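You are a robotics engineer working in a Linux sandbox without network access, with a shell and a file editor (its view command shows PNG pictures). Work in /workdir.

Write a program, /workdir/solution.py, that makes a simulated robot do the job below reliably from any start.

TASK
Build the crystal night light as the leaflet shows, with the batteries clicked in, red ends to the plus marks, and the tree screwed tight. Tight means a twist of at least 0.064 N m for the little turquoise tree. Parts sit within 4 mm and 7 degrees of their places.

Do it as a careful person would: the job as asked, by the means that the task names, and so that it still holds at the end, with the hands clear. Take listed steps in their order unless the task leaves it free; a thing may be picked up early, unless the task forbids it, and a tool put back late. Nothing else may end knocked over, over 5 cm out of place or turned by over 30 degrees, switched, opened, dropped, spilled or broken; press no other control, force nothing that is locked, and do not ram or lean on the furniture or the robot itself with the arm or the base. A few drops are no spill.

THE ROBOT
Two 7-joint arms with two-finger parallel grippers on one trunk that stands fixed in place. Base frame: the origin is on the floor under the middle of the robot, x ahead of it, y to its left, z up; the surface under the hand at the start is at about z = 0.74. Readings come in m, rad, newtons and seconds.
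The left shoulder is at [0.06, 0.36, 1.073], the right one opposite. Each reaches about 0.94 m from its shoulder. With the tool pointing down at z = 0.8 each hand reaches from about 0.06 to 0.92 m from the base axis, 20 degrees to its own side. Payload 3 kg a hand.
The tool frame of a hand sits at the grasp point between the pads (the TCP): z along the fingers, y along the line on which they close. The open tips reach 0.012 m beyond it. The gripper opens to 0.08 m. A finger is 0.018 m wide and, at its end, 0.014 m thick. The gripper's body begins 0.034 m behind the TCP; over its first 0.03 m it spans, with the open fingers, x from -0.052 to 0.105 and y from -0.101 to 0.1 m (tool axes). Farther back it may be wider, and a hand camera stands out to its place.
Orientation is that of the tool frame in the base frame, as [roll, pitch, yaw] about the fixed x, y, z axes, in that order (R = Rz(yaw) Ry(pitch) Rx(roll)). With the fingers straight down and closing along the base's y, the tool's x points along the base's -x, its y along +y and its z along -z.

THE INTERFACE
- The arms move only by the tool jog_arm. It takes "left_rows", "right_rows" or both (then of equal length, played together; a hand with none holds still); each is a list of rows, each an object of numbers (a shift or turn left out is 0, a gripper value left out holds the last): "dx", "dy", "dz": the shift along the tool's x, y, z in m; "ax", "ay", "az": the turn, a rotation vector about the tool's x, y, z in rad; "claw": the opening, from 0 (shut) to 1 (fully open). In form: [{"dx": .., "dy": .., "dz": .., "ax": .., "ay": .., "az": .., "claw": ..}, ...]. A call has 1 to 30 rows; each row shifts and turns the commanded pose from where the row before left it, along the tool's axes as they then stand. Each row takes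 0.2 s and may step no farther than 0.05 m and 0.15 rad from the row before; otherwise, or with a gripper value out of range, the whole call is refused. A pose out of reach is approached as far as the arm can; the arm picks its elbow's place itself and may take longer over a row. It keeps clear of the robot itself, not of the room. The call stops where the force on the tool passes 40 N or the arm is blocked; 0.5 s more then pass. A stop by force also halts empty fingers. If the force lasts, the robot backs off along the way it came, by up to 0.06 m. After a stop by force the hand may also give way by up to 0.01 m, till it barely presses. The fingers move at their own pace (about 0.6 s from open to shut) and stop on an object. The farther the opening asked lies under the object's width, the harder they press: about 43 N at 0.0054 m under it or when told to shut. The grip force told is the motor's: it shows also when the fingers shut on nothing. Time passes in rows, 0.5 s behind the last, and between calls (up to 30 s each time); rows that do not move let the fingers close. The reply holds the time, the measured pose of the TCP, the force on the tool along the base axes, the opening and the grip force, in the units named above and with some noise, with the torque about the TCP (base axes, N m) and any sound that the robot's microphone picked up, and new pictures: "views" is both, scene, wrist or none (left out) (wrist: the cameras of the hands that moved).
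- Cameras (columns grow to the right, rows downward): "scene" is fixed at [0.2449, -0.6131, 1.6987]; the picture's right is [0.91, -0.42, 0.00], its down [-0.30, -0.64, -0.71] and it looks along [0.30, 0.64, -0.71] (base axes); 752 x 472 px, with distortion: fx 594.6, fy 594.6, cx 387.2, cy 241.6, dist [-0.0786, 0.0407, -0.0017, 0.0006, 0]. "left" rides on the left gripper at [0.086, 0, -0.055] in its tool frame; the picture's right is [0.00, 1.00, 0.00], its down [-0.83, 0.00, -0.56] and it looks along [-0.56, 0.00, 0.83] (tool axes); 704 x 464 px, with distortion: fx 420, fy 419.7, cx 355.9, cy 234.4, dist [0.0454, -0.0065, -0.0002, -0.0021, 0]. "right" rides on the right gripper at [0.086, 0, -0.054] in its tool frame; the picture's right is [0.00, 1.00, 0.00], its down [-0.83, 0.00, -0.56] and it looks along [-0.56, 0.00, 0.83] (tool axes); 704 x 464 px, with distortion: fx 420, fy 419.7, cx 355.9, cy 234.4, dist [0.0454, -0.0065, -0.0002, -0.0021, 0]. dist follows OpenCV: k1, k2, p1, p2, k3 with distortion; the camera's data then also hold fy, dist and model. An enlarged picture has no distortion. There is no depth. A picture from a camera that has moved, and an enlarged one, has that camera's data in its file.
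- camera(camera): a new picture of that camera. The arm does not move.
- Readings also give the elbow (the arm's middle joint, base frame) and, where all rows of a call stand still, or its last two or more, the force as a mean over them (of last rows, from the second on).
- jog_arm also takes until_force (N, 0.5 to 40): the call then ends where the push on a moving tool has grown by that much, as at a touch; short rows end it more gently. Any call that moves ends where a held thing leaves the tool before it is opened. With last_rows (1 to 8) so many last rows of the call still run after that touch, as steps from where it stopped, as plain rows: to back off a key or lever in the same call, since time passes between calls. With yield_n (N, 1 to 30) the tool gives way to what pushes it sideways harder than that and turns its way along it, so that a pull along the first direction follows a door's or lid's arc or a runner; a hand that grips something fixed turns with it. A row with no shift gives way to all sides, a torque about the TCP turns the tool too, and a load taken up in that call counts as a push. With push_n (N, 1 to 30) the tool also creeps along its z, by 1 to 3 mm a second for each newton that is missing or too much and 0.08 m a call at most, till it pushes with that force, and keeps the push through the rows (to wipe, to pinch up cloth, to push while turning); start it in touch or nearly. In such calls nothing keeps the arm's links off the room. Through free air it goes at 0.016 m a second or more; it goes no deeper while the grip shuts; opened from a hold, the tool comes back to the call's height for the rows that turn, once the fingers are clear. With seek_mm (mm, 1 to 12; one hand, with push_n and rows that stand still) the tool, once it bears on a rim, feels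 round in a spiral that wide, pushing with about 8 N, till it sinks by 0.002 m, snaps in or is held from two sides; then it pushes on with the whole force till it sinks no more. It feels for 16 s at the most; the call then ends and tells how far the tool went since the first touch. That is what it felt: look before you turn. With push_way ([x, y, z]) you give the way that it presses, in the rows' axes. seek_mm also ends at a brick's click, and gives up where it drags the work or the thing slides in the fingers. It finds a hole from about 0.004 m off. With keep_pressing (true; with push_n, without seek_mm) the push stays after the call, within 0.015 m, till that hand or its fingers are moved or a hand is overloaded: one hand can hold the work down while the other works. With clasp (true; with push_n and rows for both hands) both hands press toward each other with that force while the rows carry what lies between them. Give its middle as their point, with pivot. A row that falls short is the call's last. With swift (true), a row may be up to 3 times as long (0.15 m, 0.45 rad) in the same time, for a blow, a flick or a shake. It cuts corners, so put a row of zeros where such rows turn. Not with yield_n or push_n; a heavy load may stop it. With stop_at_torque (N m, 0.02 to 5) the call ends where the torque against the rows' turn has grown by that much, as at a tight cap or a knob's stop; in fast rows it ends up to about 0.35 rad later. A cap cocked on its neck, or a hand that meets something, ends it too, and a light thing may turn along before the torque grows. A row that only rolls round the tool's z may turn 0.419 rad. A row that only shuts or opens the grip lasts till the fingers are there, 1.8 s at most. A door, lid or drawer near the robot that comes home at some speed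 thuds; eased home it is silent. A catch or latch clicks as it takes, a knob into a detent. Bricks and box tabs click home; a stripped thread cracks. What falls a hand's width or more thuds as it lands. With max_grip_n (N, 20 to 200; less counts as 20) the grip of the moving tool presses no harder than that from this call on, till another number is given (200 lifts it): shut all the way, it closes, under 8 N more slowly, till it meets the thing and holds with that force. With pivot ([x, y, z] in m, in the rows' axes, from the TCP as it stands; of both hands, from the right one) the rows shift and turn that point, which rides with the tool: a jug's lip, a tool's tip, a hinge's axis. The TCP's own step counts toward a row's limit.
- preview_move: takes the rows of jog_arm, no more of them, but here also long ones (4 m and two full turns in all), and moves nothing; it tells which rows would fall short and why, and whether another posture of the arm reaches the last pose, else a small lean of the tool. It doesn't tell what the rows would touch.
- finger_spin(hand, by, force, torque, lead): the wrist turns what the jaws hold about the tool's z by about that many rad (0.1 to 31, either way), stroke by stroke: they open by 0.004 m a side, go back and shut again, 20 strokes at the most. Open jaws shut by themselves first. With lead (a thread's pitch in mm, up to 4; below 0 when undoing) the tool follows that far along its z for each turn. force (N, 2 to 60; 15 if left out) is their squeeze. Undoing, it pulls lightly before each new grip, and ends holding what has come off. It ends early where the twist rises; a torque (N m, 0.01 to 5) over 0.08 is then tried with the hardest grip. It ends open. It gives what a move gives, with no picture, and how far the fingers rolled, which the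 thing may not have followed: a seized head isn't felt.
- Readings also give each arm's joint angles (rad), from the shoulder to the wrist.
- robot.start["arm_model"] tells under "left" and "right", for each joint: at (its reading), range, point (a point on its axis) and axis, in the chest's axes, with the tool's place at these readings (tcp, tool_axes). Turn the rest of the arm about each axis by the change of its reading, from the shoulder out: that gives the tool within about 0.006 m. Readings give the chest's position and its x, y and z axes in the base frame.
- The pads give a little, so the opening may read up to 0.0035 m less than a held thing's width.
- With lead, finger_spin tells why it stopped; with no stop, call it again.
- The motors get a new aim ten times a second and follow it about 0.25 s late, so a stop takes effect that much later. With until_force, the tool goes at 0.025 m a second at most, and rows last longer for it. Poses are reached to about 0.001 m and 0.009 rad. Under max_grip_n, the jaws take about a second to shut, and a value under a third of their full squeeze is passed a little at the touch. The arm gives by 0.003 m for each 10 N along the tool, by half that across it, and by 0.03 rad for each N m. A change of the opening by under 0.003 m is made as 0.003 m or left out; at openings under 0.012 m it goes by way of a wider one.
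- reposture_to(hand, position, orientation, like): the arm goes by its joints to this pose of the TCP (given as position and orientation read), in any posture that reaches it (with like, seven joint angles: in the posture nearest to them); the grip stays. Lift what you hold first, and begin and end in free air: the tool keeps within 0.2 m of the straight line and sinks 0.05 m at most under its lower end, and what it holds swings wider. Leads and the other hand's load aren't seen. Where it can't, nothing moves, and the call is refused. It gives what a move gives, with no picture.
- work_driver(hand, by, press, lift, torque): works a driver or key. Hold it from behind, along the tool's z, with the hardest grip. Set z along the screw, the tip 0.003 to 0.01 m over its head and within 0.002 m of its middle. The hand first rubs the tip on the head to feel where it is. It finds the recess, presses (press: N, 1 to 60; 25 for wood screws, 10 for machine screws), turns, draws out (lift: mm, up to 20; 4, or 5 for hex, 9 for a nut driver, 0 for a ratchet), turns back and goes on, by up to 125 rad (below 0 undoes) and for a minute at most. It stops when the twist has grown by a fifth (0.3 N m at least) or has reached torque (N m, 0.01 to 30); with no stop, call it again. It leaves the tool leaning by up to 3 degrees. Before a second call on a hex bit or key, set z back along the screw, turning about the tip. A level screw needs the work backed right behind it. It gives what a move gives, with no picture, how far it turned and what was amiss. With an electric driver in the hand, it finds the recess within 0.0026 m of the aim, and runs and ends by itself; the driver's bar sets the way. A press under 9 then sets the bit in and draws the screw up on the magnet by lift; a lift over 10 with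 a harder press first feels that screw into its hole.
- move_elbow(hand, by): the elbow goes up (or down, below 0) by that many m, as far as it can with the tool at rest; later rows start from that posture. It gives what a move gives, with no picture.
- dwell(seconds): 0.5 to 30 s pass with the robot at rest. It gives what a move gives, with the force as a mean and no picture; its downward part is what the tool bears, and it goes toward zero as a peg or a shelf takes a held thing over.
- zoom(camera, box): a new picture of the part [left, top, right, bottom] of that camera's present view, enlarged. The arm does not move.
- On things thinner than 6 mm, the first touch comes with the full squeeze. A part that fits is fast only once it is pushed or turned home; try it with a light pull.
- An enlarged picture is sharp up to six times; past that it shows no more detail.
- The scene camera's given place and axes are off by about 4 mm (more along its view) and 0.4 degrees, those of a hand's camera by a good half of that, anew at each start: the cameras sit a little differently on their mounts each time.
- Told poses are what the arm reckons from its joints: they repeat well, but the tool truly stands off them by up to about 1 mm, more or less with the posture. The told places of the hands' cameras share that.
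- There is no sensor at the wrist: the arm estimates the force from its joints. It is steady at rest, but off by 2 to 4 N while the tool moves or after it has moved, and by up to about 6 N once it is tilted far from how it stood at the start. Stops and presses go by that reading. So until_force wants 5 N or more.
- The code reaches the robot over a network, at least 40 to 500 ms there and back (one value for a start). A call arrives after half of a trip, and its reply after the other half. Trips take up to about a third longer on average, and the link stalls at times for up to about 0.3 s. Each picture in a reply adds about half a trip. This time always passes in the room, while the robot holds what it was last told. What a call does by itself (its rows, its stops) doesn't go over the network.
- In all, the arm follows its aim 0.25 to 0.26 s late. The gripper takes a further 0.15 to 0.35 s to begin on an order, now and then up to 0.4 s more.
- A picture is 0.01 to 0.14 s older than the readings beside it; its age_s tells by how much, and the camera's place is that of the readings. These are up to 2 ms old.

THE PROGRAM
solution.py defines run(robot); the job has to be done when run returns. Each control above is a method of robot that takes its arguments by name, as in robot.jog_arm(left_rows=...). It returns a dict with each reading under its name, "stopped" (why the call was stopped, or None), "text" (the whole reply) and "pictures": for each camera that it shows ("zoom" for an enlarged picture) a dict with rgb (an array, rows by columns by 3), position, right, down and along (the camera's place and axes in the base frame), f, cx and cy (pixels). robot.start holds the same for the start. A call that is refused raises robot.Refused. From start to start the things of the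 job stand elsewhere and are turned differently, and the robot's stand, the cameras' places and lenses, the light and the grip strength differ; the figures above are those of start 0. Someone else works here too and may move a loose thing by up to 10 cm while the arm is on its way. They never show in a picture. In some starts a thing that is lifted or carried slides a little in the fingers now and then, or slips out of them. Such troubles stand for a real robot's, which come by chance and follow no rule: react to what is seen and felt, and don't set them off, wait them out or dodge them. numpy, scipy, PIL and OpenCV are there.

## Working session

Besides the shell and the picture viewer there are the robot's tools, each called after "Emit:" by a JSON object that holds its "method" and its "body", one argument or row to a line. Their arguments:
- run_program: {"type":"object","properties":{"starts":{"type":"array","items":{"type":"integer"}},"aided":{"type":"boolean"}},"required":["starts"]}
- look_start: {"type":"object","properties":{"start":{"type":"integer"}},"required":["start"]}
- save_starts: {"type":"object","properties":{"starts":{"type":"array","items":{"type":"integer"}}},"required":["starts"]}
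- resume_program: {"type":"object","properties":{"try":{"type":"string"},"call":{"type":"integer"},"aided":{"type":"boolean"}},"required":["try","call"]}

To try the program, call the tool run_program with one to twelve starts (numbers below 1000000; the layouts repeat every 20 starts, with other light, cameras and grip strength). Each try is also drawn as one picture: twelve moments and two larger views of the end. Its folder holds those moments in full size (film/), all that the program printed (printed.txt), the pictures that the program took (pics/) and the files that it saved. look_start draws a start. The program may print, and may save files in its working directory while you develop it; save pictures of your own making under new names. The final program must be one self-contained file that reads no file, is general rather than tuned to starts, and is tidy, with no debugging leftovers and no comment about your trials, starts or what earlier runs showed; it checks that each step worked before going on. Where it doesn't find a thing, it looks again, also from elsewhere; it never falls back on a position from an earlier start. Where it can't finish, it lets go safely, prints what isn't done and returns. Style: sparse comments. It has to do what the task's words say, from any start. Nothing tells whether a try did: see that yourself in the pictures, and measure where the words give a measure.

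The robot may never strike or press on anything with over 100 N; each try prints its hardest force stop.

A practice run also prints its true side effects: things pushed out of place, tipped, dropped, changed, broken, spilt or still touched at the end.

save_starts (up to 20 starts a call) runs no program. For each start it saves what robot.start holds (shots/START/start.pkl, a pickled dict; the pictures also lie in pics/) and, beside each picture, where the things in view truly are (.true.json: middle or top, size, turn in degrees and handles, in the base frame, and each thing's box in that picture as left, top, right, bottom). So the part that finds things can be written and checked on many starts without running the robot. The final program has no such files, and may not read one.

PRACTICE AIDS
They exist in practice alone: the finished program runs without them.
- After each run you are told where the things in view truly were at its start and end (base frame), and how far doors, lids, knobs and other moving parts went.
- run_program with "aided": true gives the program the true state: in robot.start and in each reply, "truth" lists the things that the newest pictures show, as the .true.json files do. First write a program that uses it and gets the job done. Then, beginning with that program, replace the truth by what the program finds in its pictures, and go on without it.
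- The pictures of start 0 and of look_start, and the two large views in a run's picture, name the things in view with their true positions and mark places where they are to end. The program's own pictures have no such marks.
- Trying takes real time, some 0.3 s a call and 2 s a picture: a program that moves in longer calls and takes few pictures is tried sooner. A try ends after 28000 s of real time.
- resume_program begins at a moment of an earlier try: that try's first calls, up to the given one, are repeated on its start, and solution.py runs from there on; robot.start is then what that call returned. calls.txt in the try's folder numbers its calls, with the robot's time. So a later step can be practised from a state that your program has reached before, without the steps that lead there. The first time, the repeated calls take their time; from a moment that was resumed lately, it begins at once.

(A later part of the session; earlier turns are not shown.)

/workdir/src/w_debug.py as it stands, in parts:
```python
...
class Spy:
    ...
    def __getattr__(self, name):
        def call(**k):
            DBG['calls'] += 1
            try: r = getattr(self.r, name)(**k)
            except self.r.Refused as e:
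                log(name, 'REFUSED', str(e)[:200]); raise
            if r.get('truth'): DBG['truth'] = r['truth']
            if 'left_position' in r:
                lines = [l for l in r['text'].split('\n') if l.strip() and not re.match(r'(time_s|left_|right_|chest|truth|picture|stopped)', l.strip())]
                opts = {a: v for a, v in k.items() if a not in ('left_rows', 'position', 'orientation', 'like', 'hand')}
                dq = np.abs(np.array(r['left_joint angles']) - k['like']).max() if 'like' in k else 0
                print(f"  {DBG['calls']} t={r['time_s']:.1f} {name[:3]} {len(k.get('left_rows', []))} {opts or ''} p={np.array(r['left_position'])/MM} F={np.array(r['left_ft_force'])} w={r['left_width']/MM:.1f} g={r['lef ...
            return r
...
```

Emit:
{"method": "run_program", "body": {
  "starts": [12],
  "aided": true
}}

```text
start 12: the program crashed; ended at 196 s after 134 calls; force stops 0; side effects: none; picture: runs/008_start12/film.png
truly, at the start (base frame, m): weighted lamp base middle [0.503, 0.209, 0.764], turned -14.0 degrees; green lamp board middle [0.434, 0.375, 0.746], turned 174.0 degrees; lamp cover middle [0.565, 0.373, 0.775], turned -97.0 degrees; rose quartz crystal middle [0.486, -0.075, 0.759], turned -115.0 degrees; rose quartz crystal middle [0.704, 0.175, 0.759], turned 77.0 degrees; rose quartz crystal middle [0.499, 0.082, 0.759], turned -88.0 degrees; rose quartz crystal middle [0.481, -0.132, 0.759], turned 62.0 degrees; clear case middle [0.768, 0.422, 0.822], turned 44.0 degrees; blue battery middle [0.613, -0.09, 0.747], turned -153.0 degrees; blue battery middle [0.684, -0.091, 0.747], turned 7.0 degrees; blue battery middle [0.65, 0.258, 0.747], turned 143.0 degrees; little turquoise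 tree middle [0.669, 0.088, 0.761], turned -125.0 degrees; green sign middle [0.681, -0.265, 0.779], turned -90.0 degrees; stand shelf middle [0.612, -0.265, 0.758], turned -90.0 degrees; shelf rest middle [0.561, -0.265, 0.754], turned -90.0 degrees; stand shelf middle [0.534, -0.265, 0.758], turned -90.0 degrees
truly, at the end (base frame, m): weighted lamp base middle [0.502, 0.209, 0.764], turned -13.0 degrees; green lamp board middle [0.434, 0.375, 0.746], turned 174.0 degrees; lamp cover middle [0.565, 0.373, 0.775], turned -97.0 degrees; rose quartz crystal middle [0.486, -0.075, 0.759], turned -115.0 degrees; rose quartz crystal middle [0.704, 0.175, 0.759], turned 77.0 degrees; rose quartz crystal middle [0.499, 0.082, 0.759], turned -88.0 degrees; rose quartz crystal middle [0.481, -0.132, 0.759], turned 62.0 degrees; clear case middle [0.768, 0.422, 0.822], turned 44.0 degrees; blue battery middle [0.509, 0.239, 0.774], turned -13.0 degrees; blue battery middle [0.684, -0.091, 0.747], turned 7.0 degrees; blue battery middle [0.502, 0.209, 0.771], turned -14.0 degrees; little turquoise tree middle [0.669, 0.088, 0.761], turned -125.0 degrees; battery rest middle [0.476, 0.025, 0.748], turned -90.0 degrees; crystal block middle [0.606, 0.0, 0.748], turned -90.0 degrees; leaflet middle [0.87, 0.104, 0.873], turned -94.0 degrees; walnut stand base middle [0.583, -0.5, 0.749], turned -90.0 degrees
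2.793]
  131 t=193.3 jog 5  p=[508.8 239.7 789.6] F=[ 1.1 -2.8  0. ] w=17.2 g=0   left joints allow a turn about the tool's z of: [4.363, -2.793]
  132 t=194.6 jog 3  p=[512.8 238.5 829.3] F=[ 1.2 -0.9  1.5] w=17.2 g=0   left joints allow a turn about the tool's z of: [4.363, -2.793]
  133 t=195.4 jog 1 {'views': 'wrist'} p=[512.8 238.4 829.3] F=[ 1.2 -0.9  1.8] w=17.2 g=0   left joints allow a turn about the tool's z of: [4.363, -2.793]
[133] look battery 0.9 [ 0.51 -0.17  0.13  0.02  0.01  0.31]
     leaflet m=0.81 [869.63 105.23 855.21] yaw -3.9 lean 20.0 
     stand m=0.78 [ 559.85 -264.13  773.22] yaw 0.0 lean 0.0 
     block m=0.82 [607.23   1.03 749.02] yaw 0.1 lean 0.0 err [1.23 1.03 1.02] yaw -90.0 tilt 0
     rest m=0.65 [477.4   25.59 748.39] yaw 179.5 lean 0.0 err [1.4  0.59 0.39] yaw -90.0 tilt 0
     cover m=0.85 [565.97 373.77 776.92] yaw 83.4 lean 0.0 err [0.97 0.77 1.92] yaw -97.0 tilt 0
     case m=0.79 [769.34 423.09 824.06] yaw 44.3 lean 0.0 err [1.34 1.09 2.06] yaw 44.0 tilt 0
     board m=0.74 [434.41 376.49 746.58] yaw 174.1 lean 0.0 err [0.41 1.49 0.58] yaw 174.0 tilt 0
     tree m=0.47 [669.    86.72 760.94] yaw 124.2 lean 75.3 err [ 0.   -1.28 -0.06] yaw -125.0 tilt 76
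     battery m=0.80 [685.32 -90.43 747.21] yaw 7.3 lean 90.0 err [1.32 0.57 0.21] yaw 7.0 tilt 0
     crystal m=0.75 [704.9  175.   758.93] yaw 0.0 lean 0.0 err [ 0.9  -0.   -0.07] yaw 77.0 tilt 0
     crystal m=0.65 [500.27  81.65 758.81] yaw 0.1 lean 0.0 err [ 1.27 -0.35 -0.19] yaw -88.0 tilt 0
     crystal m=0.63 [486.34 -75.3  758.82] yaw 0.4 lean 0.0 err [ 0.34 -0.3  -0.18] yaw -115.0 tilt 0
     crystal m=0.34 [ 480.98 -132.41  758.75] yaw -0.3 lean 0.0 err [-0.02 -0.41 -0.25] yaw 62.0 tilt 0
     base m=0.82 [504.63 209.86 766.6 ] yaw -13.9 lean 0.0 err [2.63 0.86 2.6 ] yaw -13.0 tilt 0
     battery m=1.00 [504.63 209.86 772.6 ] yaw -13.9 lean 90.0 err [2.63 0.86 1.6 ] yaw -14.0 tilt 0
     battery m=1.00 [511.85 238.98 772.6 ] yaw -13.9 lean 90.0 err [ 2.85 -0.02 -1.4 ] yaw -13.0 tilt 91
Traceback (most recent call last):
  File "solution.py", line 1274, in run
    plan, t = min([p for p in plans if p[0]], key=lambda p: p[0].cost)
              ~~~^^^^^^^^^^^^^^^^^^^^^^^^^^^^^^^^^^^^^^^^^^^^^^^^^^^^^
ValueError: min() iterable argument is empty
```

```bash
cd /workdir; sed -i "s/(time_s|left_|right_|chest|truth|picture|stopped)/(time_s|left_|right_|chest|truth|picture|stopped|left joint|right joint)/" src/w_debug.py; sed 's/ *left joints allow.*\]//' runs/008_start12/printed.txt | grep -v '^     ' | cut -c1-230 | sed -n '1,48p;50,100p'
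```

```text
  1 t=4.3 rep 0  p=[ 410.6  319.9 1116.2] F=[1.6 0.  1.2] w=80.0 g=0   
  2 t=5.1 jog 1 {'views': 'wrist'} p=[ 410.4  319.9 1116.3] F=[ 1.2 -0.3  1.4] w=80.0 g=0
  3 t=7.6 rep 0  p=[ 488.7  331.4 1329.6] F=[0.8 0.1 0.4] w=80.0 g=0   
  4 t=9.8 rep 0  p=[ 563.1  339.9 1130.1] F=[-0.5 -0.2 -0.2] w=80.0 g=0   
  5 t=10.6 jog 1 {'views': 'wrist'} p=[ 563.2  340.  1130.2] F=[-0.2  0.5  0. ] w=80.0 g=0
  6 t=11.7 jog 2  p=[ 563.2  340.  1130.2] F=[-0.2  0.4  0.1] w=80.0 g=0
  7 t=14.1 rep 0  p=[ 559.9  297.2 1137. ] F=[ 0.5 -0.7  1.2] w=80.0 g=0   
  8 t=14.9 jog 1 {'views': 'wrist'} p=[ 559.9  297.2 1136.9] F=[ 0.5 -0.7  1.5] w=80.0 g=0
  9 t=17.6 rep 0  p=[ 738.7  337.1 1143.8] F=[ 0.2 -0.9  2.5] w=80.0 g=0   
  10 t=18.4 jog 1 {'views': 'wrist'} p=[ 738.6  337.  1143.7] F=[ 0.1 -1.   1.9] w=80.0 g=0
  11 t=20.2 rep 0  p=[ 558.6  -43.7 1137.2] F=[2.  0.1 1.3] w=80.0 g=0   
  12 t=21.0 jog 1 {'views': 'wrist'} p=[ 560.1  -43.  1136.4] F=[1.5 0.  1.6] w=80.0 g=0
  13 t=28.2 rep 0  p=[462.4 209.9 843.3] F=[ 1.1 -0.7  1.5] w=80.0 g=0   
  14 t=29.0 jog 1 {'views': 'wrist'} p=[462.4 210.1 843.1] F=[ 0.9 -0.6  1.5] w=80.0 g=0
  15 t=32.9 rep 0  p=[504.1 211.4 836. ] F=[ 0.1 -2.1  2.1] w=80.0 g=0   
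  16 t=33.7 jog 1 {'views': 'wrist'} p=[504.1 211.4 836. ] F=[ 0.  -2.   2.2] w=80.0 g=0
  17 t=37.7 rep 0  p=[504.3 208.8 836.2] F=[-1.  -0.8  2.5] w=80.0 g=0   
  18 t=38.5 jog 1 {'views': 'wrist'} p=[504.3 208.8 836.1] F=[-0.7 -0.8  2.5] w=80.0 g=0
  19 t=41.0 rep 0  p=[506.5 210.  918.3] F=[-0.2 -0.2  2.1] w=80.0 g=0   
  20 t=41.8 jog 1 {'views': 'wrist'} p=[506.6 210.  918.6] F=[-0.2 -0.6  2.2] w=80.0 g=0
[20] calibration [ 0.77  2.19  0.78  4.04 -1.03 -1.25  0.28  0.07 -0.07  0.    0.   -0.04] [np.float64(0.5431893687707641), np.float64(0.9373259052924791), np.float64(0.8723098995695839), np.float64(0.9220103986135182)]
  21 t=47.5 rep 0  p=[441.2 102.6 799.7] F=[0.8 0.4 2. ] w=80.0 g=0   
  22 t=49.1 jog 2  p=[441.3 102.7 799.8] F=[0.8 0.3 2.1] w=19.8 g=0
  23 t=50.4 jog 3  p=[440.7 103.5 760.4] F=[-0.5 -0.6  2. ] w=19.8 g=0
  24 t=51.2 jog 1  p=[441.2 102.8 759.8] F=[ 0.4 -0.7  2.1] w=19.8 g=0
  25 t=52.0 jog 1  p=[440.9 103.1 759.9] F=[-1.2 -1.7  2.1] w=19.8 g=0
  26 t=52.9 jog 1  p=[440.8 103.2 759.7] F=[-2.1 -0.6  2.5] w=19.8 g=0
  27 t=56.7 jog 22 {'until_force': 6} p=[440.8 102.9 752.5] F=[ 1.4 -0.6  1.2] w=19.8 g=0  stopped in row 16 (left hand): the force on the tool changed by as much as was asked; the commanded pose now lies on the row's line, as far
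  28 t=58.0 jog 3  p=[440.9 102.9 752.5] F=[ 1.4 -0.7  1.1] w=19.8 g=0
  29 t=59.4 jog 4  p=[440.5 103.4 799.4] F=[0.3 0.4 0.3] w=19.8 g=0
  30 t=60.2 jog 1  p=[441.4 102.5 800. ] F=[-0.6 -1.4  2.1] w=19.8 g=0
  31 t=61.0 jog 1  p=[441.4 102.5 800. ] F=[-0.6 -1.3  2. ] w=19.8 g=0
  32 t=61.9 jog 1  p=[440.6 103.1 801. ] F=[-1.1 -1.1  2. ] w=19.8 g=0
  33 t=63.2 rep 0  p=[527.9 123.5 816.3] F=[-1.5 -0.1  1.5] w=19.8 g=0   
  34 t=64.4 rep 0  p=[609.1 163.1 799.7] F=[ 1.3 -0.2  1.5] w=19.8 g=0   
  35 t=65.5 jog 2  p=[608.8 162.9 799.7] F=[-1.   0.3  0.9] w=19.8 g=0
  36 t=66.7 jog 3  p=[609.5 163.5 760.4] F=[ 1.2 -1.8  2. ] w=19.8 g=0
  37 t=67.5 jog 1  p=[608.5 162.9 760.2] F=[ 0.4 -0.8  1.5] w=19.8 g=0
  38 t=68.4 jog 1  p=[609.6 162.3 760.5] F=[-1.  -0.9  1.5] w=19.8 g=0
  39 t=69.2 jog 1  p=[608.6 163.  759.2] F=[1.  0.9 0.2] w=19.8 g=0
  40 t=72.6 jog 21 {'until_force': 6} p=[608.9 162.8 752.4] F=[0.7 0.4 1.2] w=19.8 g=0  stopped in row 14 (left hand): the force on the tool changed by as much as was asked; the commanded pose now lies on the row's line, as far al
  41 t=73.8 jog 3  p=[609.  162.8 752.4] F=[0.7 0.3 1.3] w=19.8 g=0
  42 t=75.2 jog 4  p=[608.2 163.5 799.8] F=[ 2.  -0.7  0.7] w=19.8 g=0
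  43 t=76.1 jog 1  p=[609.5 162.9 799.9] F=[ 1.2 -1.   1.1] w=19.8 g=0
  44 t=76.9 jog 1  p=[609.4 162.9 799.9] F=[ 1.2 -0.9  1.2] w=19.8 g=0
  45 t=77.8 jog 1  p=[608.5 163.5 799.6] F=[ 1.7 -0.5  0.2] w=19.8 g=0
[45] ====  battery 2.0648766895122117 [650.56 259.02 747.88] [-0.    0.    0.   -2.22  0.   -2.22] 0.0303
  46 t=84.1 rep 0  p=[650.9 259.3 813.3] F=[ 0.2 -2.4  1.6] w=19.8 g=0   
  48 t=86.4 jog 1 {'views': 'wrist'} p=[650.9 259.3 813.3] F=[ 0.4 -2.3  1.7] w=29.8 g=0
[48] look battery 0.95 [ 0.71 -0.61  0.01  0.    0.    0.64]
  49 t=87.5 jog 2  p=[650.7 257.8 787.8] F=[ 1.1 -1.9  2. ] w=29.8 g=0
  50 t=90.6 jog 12 {'until_force': 9} p=[651.5 259.1 752.3] F=[ 0.7 -1.3  1.8] w=29.8 g=0
  51 t=92.2 jog 3 {'max_grip_n': 40} p=[651.5 259.1 752.3] F=[ 0.7 -1.3  2. ] w=13.4 g=24
  52 t=93.6 jog 4  p=[651.5 259.4 767. ] F=[ 0.5 -0.8  0.5] w=13.4 g=24
  53 t=94.7 jog 2  p=[651.1 259.5 787.3] F=[ 0.3  0.1 -0.3] w=13.4 g=24
  54 t=98.5 rep 0  p=[543.1 220.1 831.1] F=[ 0.4 -0.9  0.7] w=13.4 g=24   
  55 t=100.0 rep 0  p=[503.7 210.3 815.9] F=[ 1.3 -1.1  2.6] w=13.4 g=24   
  56 t=100.9 jog 1  p=[504.  210.5 814.9] F=[-0.9 -3.1  2. ] w=13.4 g=23
  57 t=101.7 jog 1  p=[504.4 210.  815.7] F=[-0.3 -0.8 -0.1] w=13.4 g=24
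  58 t=102.6 jog 1  p=[504.1 210.1 815.5] F=[-1.  -0.9  0.6] w=13.4 g=24
  59 t=103.5 jog 1  p=[504.1 210.  815.3] F=[ 0.  -1.1  1.4] w=13.4 g=24
  60 t=104.3 jog 1 {'views': 'wrist'} p=[504.1 210.1 815.3] F=[-0.2 -1.   1.3] w=13.4 g=24
[60] load battery 0.93 [ 0.15 -0.36 -0.18  0.03  0.76 -0.91]
[60] look base 0.77 [ 0.01 -0.19 -0.01  0.   -0.   -0.01]
  61 t=105.5 jog 2  p=[503.1 209.7 793.5] F=[ 0.  -0.7  3.5] w=13.4 g=24
  62 t=106.3 jog 1  p=[504.1 210.5 794.8] F=[-0.1 -0.7  1.2] w=13.4 g=24
  63 t=107.1 jog 1  p=[504.1 209.3 793.3] F=[0.9 0.  1.4] w=13.4 g=24
  64 t=108.0 jog 1  p=[503.6 209.6 794.5] F=[-0.4 -0.6  0.4] w=13.4 g=24
  65 t=108.8 jog 1 {'views': 'wrist'} p=[503.6 209.7 794.5] F=[-0.3 -0.6  0.4] w=13.4 g=24
[65] load battery 0.93 [ 0.35 -0.13 -0.39  0.01  0.72 -0.22]
[65] look base 0.82 [-0.13  0.15 -0.08 -0.    0.    0.05]
  66 t=109.8 jog 1  p=[503.4 209.7 794. ] F=[-0.1  0.   2.2] w=13.4 g=24
  67 t=110.6 jog 1  p=[503.5 209.7 794.1] F=[-0.2  0.   2.2] w=13.4 g=24
  68 t=111.5 jog 1  p=[503.3 209.8 792.9] F=[ 0.7 -1.1  0.2] w=13.4 g=24
  69 t=112.3 jog 1  p=[503.3 209.8 793.8] F=[ 1.3 -0.8  1.1] w=13.4 g=24
  70 t=113.2 jog 1 {'views': 'wrist'} p=[503.3 209.8 793.8] F=[ 1.2 -0.8  1. ] w=13.4 g=24
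[70] load battery 0.93 [ 0.41 -0.05 -0.15  0.    0.1   0.02]
[70] look base 0.8 [ 0.1  -0.21 -0.08  0.   -0.   -0.02]
  71 t=114.1 jog 1  p=[502.8 208.9 790.4] F=[ 0.7 -0.7  1.8] w=13.4 g=24
  72 t=115.0 jog 1  p=[502.3 210.3 790.3] F=[ 0.1 -1.8  1.2] w=13.4 g=23
  73 t=115.8 jog 1  p=[503.3 209.8 790.4] F=[ 0.9 -0.1  1.1] w=13.4 g=24
  74 t=116.6 jog 1  p=[503.2 209.7 790.4] F=[ 0.1 -1.7  2.6] w=13.4 g=24
  75 t=118.1 jog 4  p=[503.2 209.9 786. ] F=[ 0.5 -0.5  1.2] w=13.4 g=24
[75]    height 9.56
  76 t=119.5 jog 4  p=[503.3 209.9 783.8] F=[ 1.2 -0.7  2.1] w=13.4 g=24
[76]    height 7.36
  77 t=121.0 jog 4  p=[503.  209.7 782. ] F=[-1.1 -0.2  3.6] w=13.4 g=24
[77]    height 5.56
  78 t=122.4 jog 4  p=[502.8 209.8 781.3] F=[-1.2 -1.5  5.9] w=13.4 g=24
[78]    height 4.86
  79 t=123.8 jog 4  p=[503.  209.5 779.2] F=[-0.7  0.   5.3] w=13.4 g=24
[79]    height 2.76
  80 t=125.2 jog 4  p=[502.9 209.5 777.5] F=[-1.4 -1.2  6.9] w=13.4 g=24 heard: snap
[80]    height 1.06
  81 t=126.7 jog 4  p=[502.9 209.4 776.3] F=[-2.9 -0.4  9. ] w=13.4 g=24
[81]    height -0.14
  82 t=128.1 jog 4  p=[502.9 209.4 775.8] F=[-3.3 -0.3 12.6] w=13.2 g=24
[82]    height -0.64
  83 t=129.5 jog 4  p=[503.  209.6 775.4] F=[-4.2  0.2 17.6] w=13.2 g=24
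```

```bash
cd /workdir; ls; wc -l src/*.py
```

```text
dev.py
mont.py
pics
runs
shots
solution.py
src
start0
tmp
  125 src/a_geom.py
  221 src/b_vision.py
  162 src/c_parts.py
  173 src/d_arm.py
  199 src/e_scene.py
  136 src/f_plan.py
  195 src/g_build.py
   45 src/w_debug.py
   33 src/x_exp1.py
 1289 total
```

```bash
cd /workdir; cat src/a_geom.py src/b_vision.py
```

```text
"""Builds the crystal night light with the left arm and its hand camera."""
from collections import namedtuple
from dataclasses import dataclass, replace
from itertools import product

import cv2
import numpy as np
from scipy.ndimage import gaussian_filter1d
from scipy.optimize import least_squares
from scipy.spatial.transform import Rotation

MM = 0.001
DEG = np.pi / 180
X, Y, Z = np.eye(3)


class Trouble(Exception):
    """A step did not work."""


# ---------------------------------------------------------------- geometry

def pose(position=(0, 0, 0), axes=None):
    T = np.eye(4)
    T[:3, 3] = position
    if axes is not None:
        T[:3, :3] = axes
    return T


def shift(x=0.0, y=0.0, z=0.0):
    return pose((x, y, z))


def turn(axis, angle):
    return pose(axes=Rotation.from_rotvec(np.asarray(axis) * angle).as_matrix())


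def nudge(step):
    return pose(step[:3], Rotation.from_rotvec(step[3:]).as_matrix())


def step_of(T):
    return np.r_[T[:3, 3], Rotation.from_matrix(T[:3, :3]).as_rotvec()]


def inv(T):
    return pose(-T[:3, :3].T @ T[:3, 3], T[:3, :3].T)


def carry(T, points):
    return np.asarray(points) @ T[:3, :3].T + T[:3, 3]


def unit(v):
    return v / np.linalg.norm(v, axis=-1, keepdims=True)


def flat(position, yaw=0.0):
    return pose(position) @ turn(Z, yaw)


def yaw_of(T):
    return np.arctan2(T[1, 0] - T[0, 1], T[0, 0] + T[1, 1])


def lean_of(T):
    return np.arccos(np.clip(T[2, 2], -1, 1))


def along(position, axis):
    """A pose whose z is the axis and whose y is level."""
    z = unit(np.asarray(axis, float))
    y = unit(np.cross(Z, z)) if abs(z[2]) < 0.9999 else Y
    return pose(position, np.column_stack([np.cross(y, z), y, z]))


def apart(A, B):
    return np.linalg.norm(A[:3, 3] - B[:3, 3])


def angle_between(A, B):
    return np.linalg.norm(step_of(inv(A) @ B)[3:])


def ring(radius, z, x=0.0, y=0.0, n=32):
    a = np.arange(n) * 2 * np.pi / n
    return np.column_stack([x + radius * np.cos(a), y + radius * np.sin(a), np.full(n, z)]) * MM


def rod(radius, z0, z1, x=0.0, y=0.0, n=32):
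    return np.vstack([ring(radius, z0, x, y, n), ring(radius, z1, x, y, n)])


def grid(xs, ys, zs):
    return np.stack(np.meshgrid(xs, ys, zs, indexing='ij'), -1).reshape(-1, 3) * MM


def slab(half_x, half_y, z0, z1, x=0.0, y=0.0):
    return grid((x - half_x, x + half_x), (y - half_y, y + half_y), (z0, z1))



def skin(solid, spacing):
    """Points on the faces of a cuboid."""
    low, high = solid.min(0), solid.max(0)
    points = grid(*[np.linspace(a, b, int(np.ceil((b - a) / spacing)) + 1) / MM for a, b in zip(low, high)])
    return points[(np.isclose(points, low) | np.isclose(points, high)).any(1)]


class Box:
    def __init__(self, solid, T, grow=0.0):
        self.corners = carry(T, solid)
        self.centre, self.axes = self.corners.mean(0), T[:3, :3]
        self.half = np.ptp(solid, axis=0) / 2 + grow

    def gap(self, points):
        d = np.abs((points - self.centre) @ self.axes) - self.half
        return np.linalg.norm(np.maximum(d, 0), axis=-1) + np.minimum(d.max(-1), 0)

    def hides(self, points, eye):
        start, way = (eye - self.centre) @ self.axes, (points - eye) @ self.axes + 1e-12
        a, b = (-self.half - start) / way, (self.half - start) / way
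        enter, leave = np.minimum(a, b).max(-1), np.maximum(a, b).min(-1)
        return (enter < leave) & (leave > 0) & (enter < 1)


# ---------------------------------------------------------------- pictures

# Colour mixes that rise where a picture passes into a shape of that colour.
TONES = {
    'light': (0.33, 0.34, 0.33), 'dark': (-0.33, -0.34, -0.33), 'white': (0, 0, 1),
    'blue': (-1, 0, 1), 'red': (1, -0.7, -0.3), 'green': (-0.8, 1, -0.2),
    'pink': (0.8, -1.6, 0.8), 'brass': (0.4, 0.6, -1), 'wood': (1, 0, -1),
    'copper': (1, -0.8, -0.2), 'gold': (1, 0, 0),
}

# Colours by each channel's share of the mean, and that mean against the table's.
COLOURS = {
    'blue': lambda r, g, b, v: (b > 1.3) & (r < 0.85) & (b > g + 0.35) & (v > 0.25),
    'red': lambda r, g, b, v: (r > 1.45) & (g < 0.8) & (v > 0.25),
    'green': lambda r, g, b, v: (g > 1.3) & (b < g - 0.45),
    'teal': lambda r, g, b, v: (r < 0.8) & (g > 1.08) & (np.abs(b - g) < 0.33),
    'pink': lambda r, g, b, v: (r > 1.08) & (g < 0.93) & (b > g + 0.02) & (v > 0.5),
    'brass': lambda r, g, b, v: (b < 0.58) & (g > 1.02) & (r > 1.25),
    'copper': lambda r, g, b, v: (r > 1.14) & (g < 0.99) & (b < g - 0.04) & (v > 0.5),
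    'walnut': lambda r, g, b, v: (r > 1.13) & (g < 1) & (b < g) & (v < 0.7),
    'wood': lambda r, g, b, v: (r > 1.2) & (g > 0.96) & (g < 1.04) & (b < 0.8) & (v > 0.6),
    'pale': lambda r, g, b, v: (r > 1.1) & (g > 1.03) & (b > 0.6) & (b < 0.85) & (v > 0.95),
    'white': lambda r, g, b, v: (np.abs(r - b) < 0.2) & (v > 1.25),
    'grey': lambda r, g, b, v: (np.abs(r - b) < 0.16) & (np.abs(g - 1) < 0.05) & (v > 0.5) & (v < 1.4),
    'black': lambda r, g, b, v: (np.abs(r - b) < 0.3) & (v < 0.55),
}

# A convex shape (or, with loop, an outline in order). Solid ones hide what lies behind them.
Shape = namedtuple('Shape', 'points tone solid loop', defaults=(False, False))
Edges = namedtuple('Edges', 'points normals targets found')


def pick_pixels(image, pixels):
    h, w = image.shape[:2]
    return image[np.int32(np.clip(pixels[..., 1] + 0.5, 0, h - 1)), np.int32(np.clip(pixels[..., 0] + 0.5, 0, w - 1))]


class View:
    """A picture, free of distortion, with its camera's place and the boxes that ride in front of it."""

    def __init__(self, picture, mount, blockers):
        axes = np.column_stack([picture['right'], picture['down'], picture['along']])
        self.told = pose(picture['position'], Rotation.from_matrix(axes).as_matrix())
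        self.T = self.told @ mount
        self.f = picture['f']
        self.centre = np.array([picture['cx'], picture['cy']]) - 0.5
        rgb = np.asarray(picture['rgb'], np.float32)
        if picture.get('dist') is not None:
            K = np.array([[self.f, 0, self.centre[0]], [0, self.f, self.centre[1]], [0, 0, 1]])
            lens = K.copy()
            lens[1, 1] = picture.get('fy', self.f)
            maps = cv2.initUndistortRectifyMap(lens, np.asarray(picture['dist'], float), None, K,
                                               rgb.shape[1::-1], cv2.CV_32FC1)
            rgb = cv2.remap(rgb, *maps, cv2.INTER_CUBIC, borderMode=cv2.BORDER_REPLICATE)
        self.rgb = cv2.GaussianBlur(rgb, (0, 0), 0.8)
        self.blockers = blockers
        self.layers = {}
        covered = np.zeros(rgb.shape[:2], np.uint8)
        for box in blockers:
            self.paint(covered, box.corners)
        self.clear = covered == 0

    def balance(self, grey):
        """Scales the channels so that this colour becomes an even 115."""
        self.rgb *= np.float32(115 / grey)
        self.layers.clear()

    def colour(self, name):
        if 'shares' not in self.layers:
            mean = self.rgb.mean(2) + 1
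            self.layers['shares'] = [*np.moveaxis((self.rgb + 1) / mean[..., None], 2, 0), mean / 115]
        if ('colour', name) not in self.layers:
            self.layers['colour', name] = COLOURS[name](*self.layers['shares'])
        return self.layers['colour', name]

    def tone(self, name, distance):
        if name == 'teal':
            size = 2 * int(4 * MM * self.f / distance) + 1
            round_brush = cv2.getStructuringElement(cv2.MORPH_ELLIPSE, (size, size))
            crown = cv2.morphologyEx(np.uint8(self.colour(name)), cv2.MORPH_CLOSE, round_brush)
            return cv2.blur(np.float32(crown) * 15 * size, (size // 2 | 1,) * 2)
        if name not in self.layers:
            self.layers[name] = self.rgb @ np.float32(TONES[name])
        return self.layers[name]

    def depth(self, points):
        return (points - self.T[:3, 3]) @ self.T[:3, 2]

    def project(self, points):
        c = (points - self.T[:3, 3]) @ self.T[:3, :3]
        return self.f * c[..., :2] / np.maximum(c[..., 2:], 0.01) + self.centre

    def on_plane(self, pixels, z):
        d = (pixels - self.centre) / self.f
        rays = np.column_stack([d, np.ones(len(d))]) @ self.T[:3, :3].T
        return self.T[:3, 3] + rays * (z - self.T[2, 3]) / np.minimum(rays[:, 2:], -0.02)

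    def paint(self, mask, points):
        hull = cv2.convexHull(np.int32(self.project(points) + 0.5))
        cv2.fillConvexPoly(mask, hull, 1)
        cv2.polylines(mask, [hull], True, 1, 4)

    def frames(self, pixels):
        return ((pixels > 4) & (pixels < np.array(self.rgb.shape[1::-1]) - 5)).all(-1)

    def sees(self, points, others=()):
        seen = self.frames(self.project(points))
        for box in (*self.blockers, *others):
            seen[seen] = ~box.hides(points[seen], self.T[:3, 3])
        return seen


def outline(view, shape, T):
    """Points along a shape's outline in a view, in the part's frame, and their normals in the picture."""
    pixels = view.project(carry(T, shape.points))
    a = np.arange(len(pixels)) if shape.loop else cv2.convexHull(np.float32(pixels), returnPoints=False).ravel()
    b = np.roll(a, -1)
    sides = pixels[b] - pixels[a]
    lengths = np.linalg.norm(sides, axis=1) + 1e-9
    ends = np.cumsum(lengths)
    n = int(np.clip(ends[-1] / 4, 12, 240))
    s = (np.arange(n) + 0.5) * ends[-1] / n
    k = np.searchsorted(ends, s)
    t = (1 - (ends[k] - s) / lengths[k])[:, None]
    sense = np.sign(np.sum(pixels[a, 0] * sides[:, 1] - pixels[a, 1] * sides[:, 0])) or 1
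    return shape.points[a[k]] * (1 - t) + shape.points[b[k]] * t, sense * sides[k, ::-1] * (1, -1) / lengths[k, None]


def visible_outline(view, model, T, others):
    """The model's outline where nothing hides it: points, normals and tones."""
    ranks = [(not s.solid, np.linalg.norm(carry(T, s.points.mean(0)) - view.T[:3, 3])) for s in model]
    covered = np.zeros(view.rgb.shape[:2], np.uint8)
    pieces = [(np.zeros((0, 3)), np.zeros((0, 2)), np.zeros(0, str))]
    for i in sorted(range(len(model)), key=ranks.__getitem__):
        shape = model[i]
        corners = carry(T, shape.points)
        if view.depth(corners).min() < 0.02:
            continue
        if shape.tone:
            points, normals = outline(view, shape, T)
            free = pick_pixels(covered, view.project(carry(T, points))) == 0
            pieces.append((points[free], normals[free], np.full(free.sum(), shape.tone)))
        if shape.solid:
            view.paint(covered, corners)
    points, normals, tones = map(np.concatenate, zip(*pieces))
    seen = view.sees(carry(T, points), others)
    return points[seen], normals[seen], tones[seen]


def find_edges(view, model, T, reach, others):
    """Looks, across the model's visible outline, for the colour steps that belong there."""
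    points, normals, tones = visible_outline(view, model, T, others)
    pixels = view.project(carry(T, points))
    targets, found = np.sum(pixels * normals, 1), np.zeros(len(points), bool)
    for tone in set(tones):
        own = tones == tone
        distance = np.median(view.depth(carry(T, points[own])))
        span = int(np.clip(reach * view.f / distance, 2, 60))
        offsets = np.arange(-span - 4, span + 5, dtype=np.float32)
        lines = np.float32(pixels[own, None] + offsets[:, None] * normals[own, None])
        profile = cv2.remap(view.tone(tone, distance), lines[..., 0], lines[..., 1], cv2.INTER_LINEAR,
                            borderMode=cv2.BORDER_REPLICATE)
        fall = -gaussian_filter1d(profile, 1.0, order=1)
        k = np.argmax(fall[:, 4:-4] * (1 - 0.5 * (offsets[4:-4] / span) ** 2), 1) + 4
        before, peak, after = (fall[np.arange(len(k)), k + d] for d in (-1, 0, 1))
        fine = np.clip(0.5 * (after - before) / np.maximum(2 * peak - before - after, 1e-6), -1, 1)
        found[own] = (peak > max(2.0, 0.2 * np.percentile(peak, 75))) & (np.abs(fine) < 1)
        targets[own] += offsets[k] + fine
    return Edges(points, normals, targets, found)


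def misfit(view, edges, T):
    """How far each found edge lies from the model's, in m across the view."""
    world = carry(T, edges.points)
    pixels = np.sum(view.project(world) * edges.normals, 1) - edges.targets
    return pixels * view.depth(world) / view.f


def agreement(views, model, T, tolerance, others=()):
    """The share of the visible outline that is found where it should be."""
    good = []
    for view in views:
        edges = find_edges(view, model, T, 2 * tolerance, others)
        good.append(edges.found & (np.abs(misfit(view, edges, T)) < tolerance))
    good = np.concatenate(good)
    return good.sum() / (len(good) + 5)


def settle(errors, amount, reach):
    """A robust step toward small errors. The amounts are in units of how far each is likely to be off."""
    e = errors(amount)
    if len(e) < 6:
        return amount
    unity = np.eye(len(amount))
    J = np.column_stack([(errors(amount + d) - e) / 1e-3 for d in unity * 1e-3])
    change = np.zeros(len(amount))
    for scale in reach * np.array([1, 0.6, 0.4, 0.3, 0.25, 0.25, 0.25]):
        weights = (1 + ((e + J @ change) / scale) ** 2) ** -2 / (4 * scale) ** 2
        change = -np.linalg.solve((J.T * weights) @ J + unity, (J.T * weights) @ e + amount)
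    return amount + change


def fit(views, model, T, frame, play, reaches, others=()):
    """Moves the model onto its edges. play: how far it is likely off, along and about the frame's axes."""
    def placed(a):
        return frame @ nudge(a * play) @ inv(frame) @ T

    def errors(a):
        return np.concatenate([misfit(view, edges, placed(a))[edges.found] for view, edges in sets])

    amount = np.zeros(6)
    for reach in reaches:
        sets = [(view, find_edges(view, model, placed(amount), reach * MM, others)) for view in views]
        amount = settle(errors, amount, reach * MM)
    return placed(amount)


def leeway(level, height, tilt, yaw):
    return np.array([level * MM, level * MM, height * MM, tilt * DEG, tilt * DEG, yaw * DEG])
```

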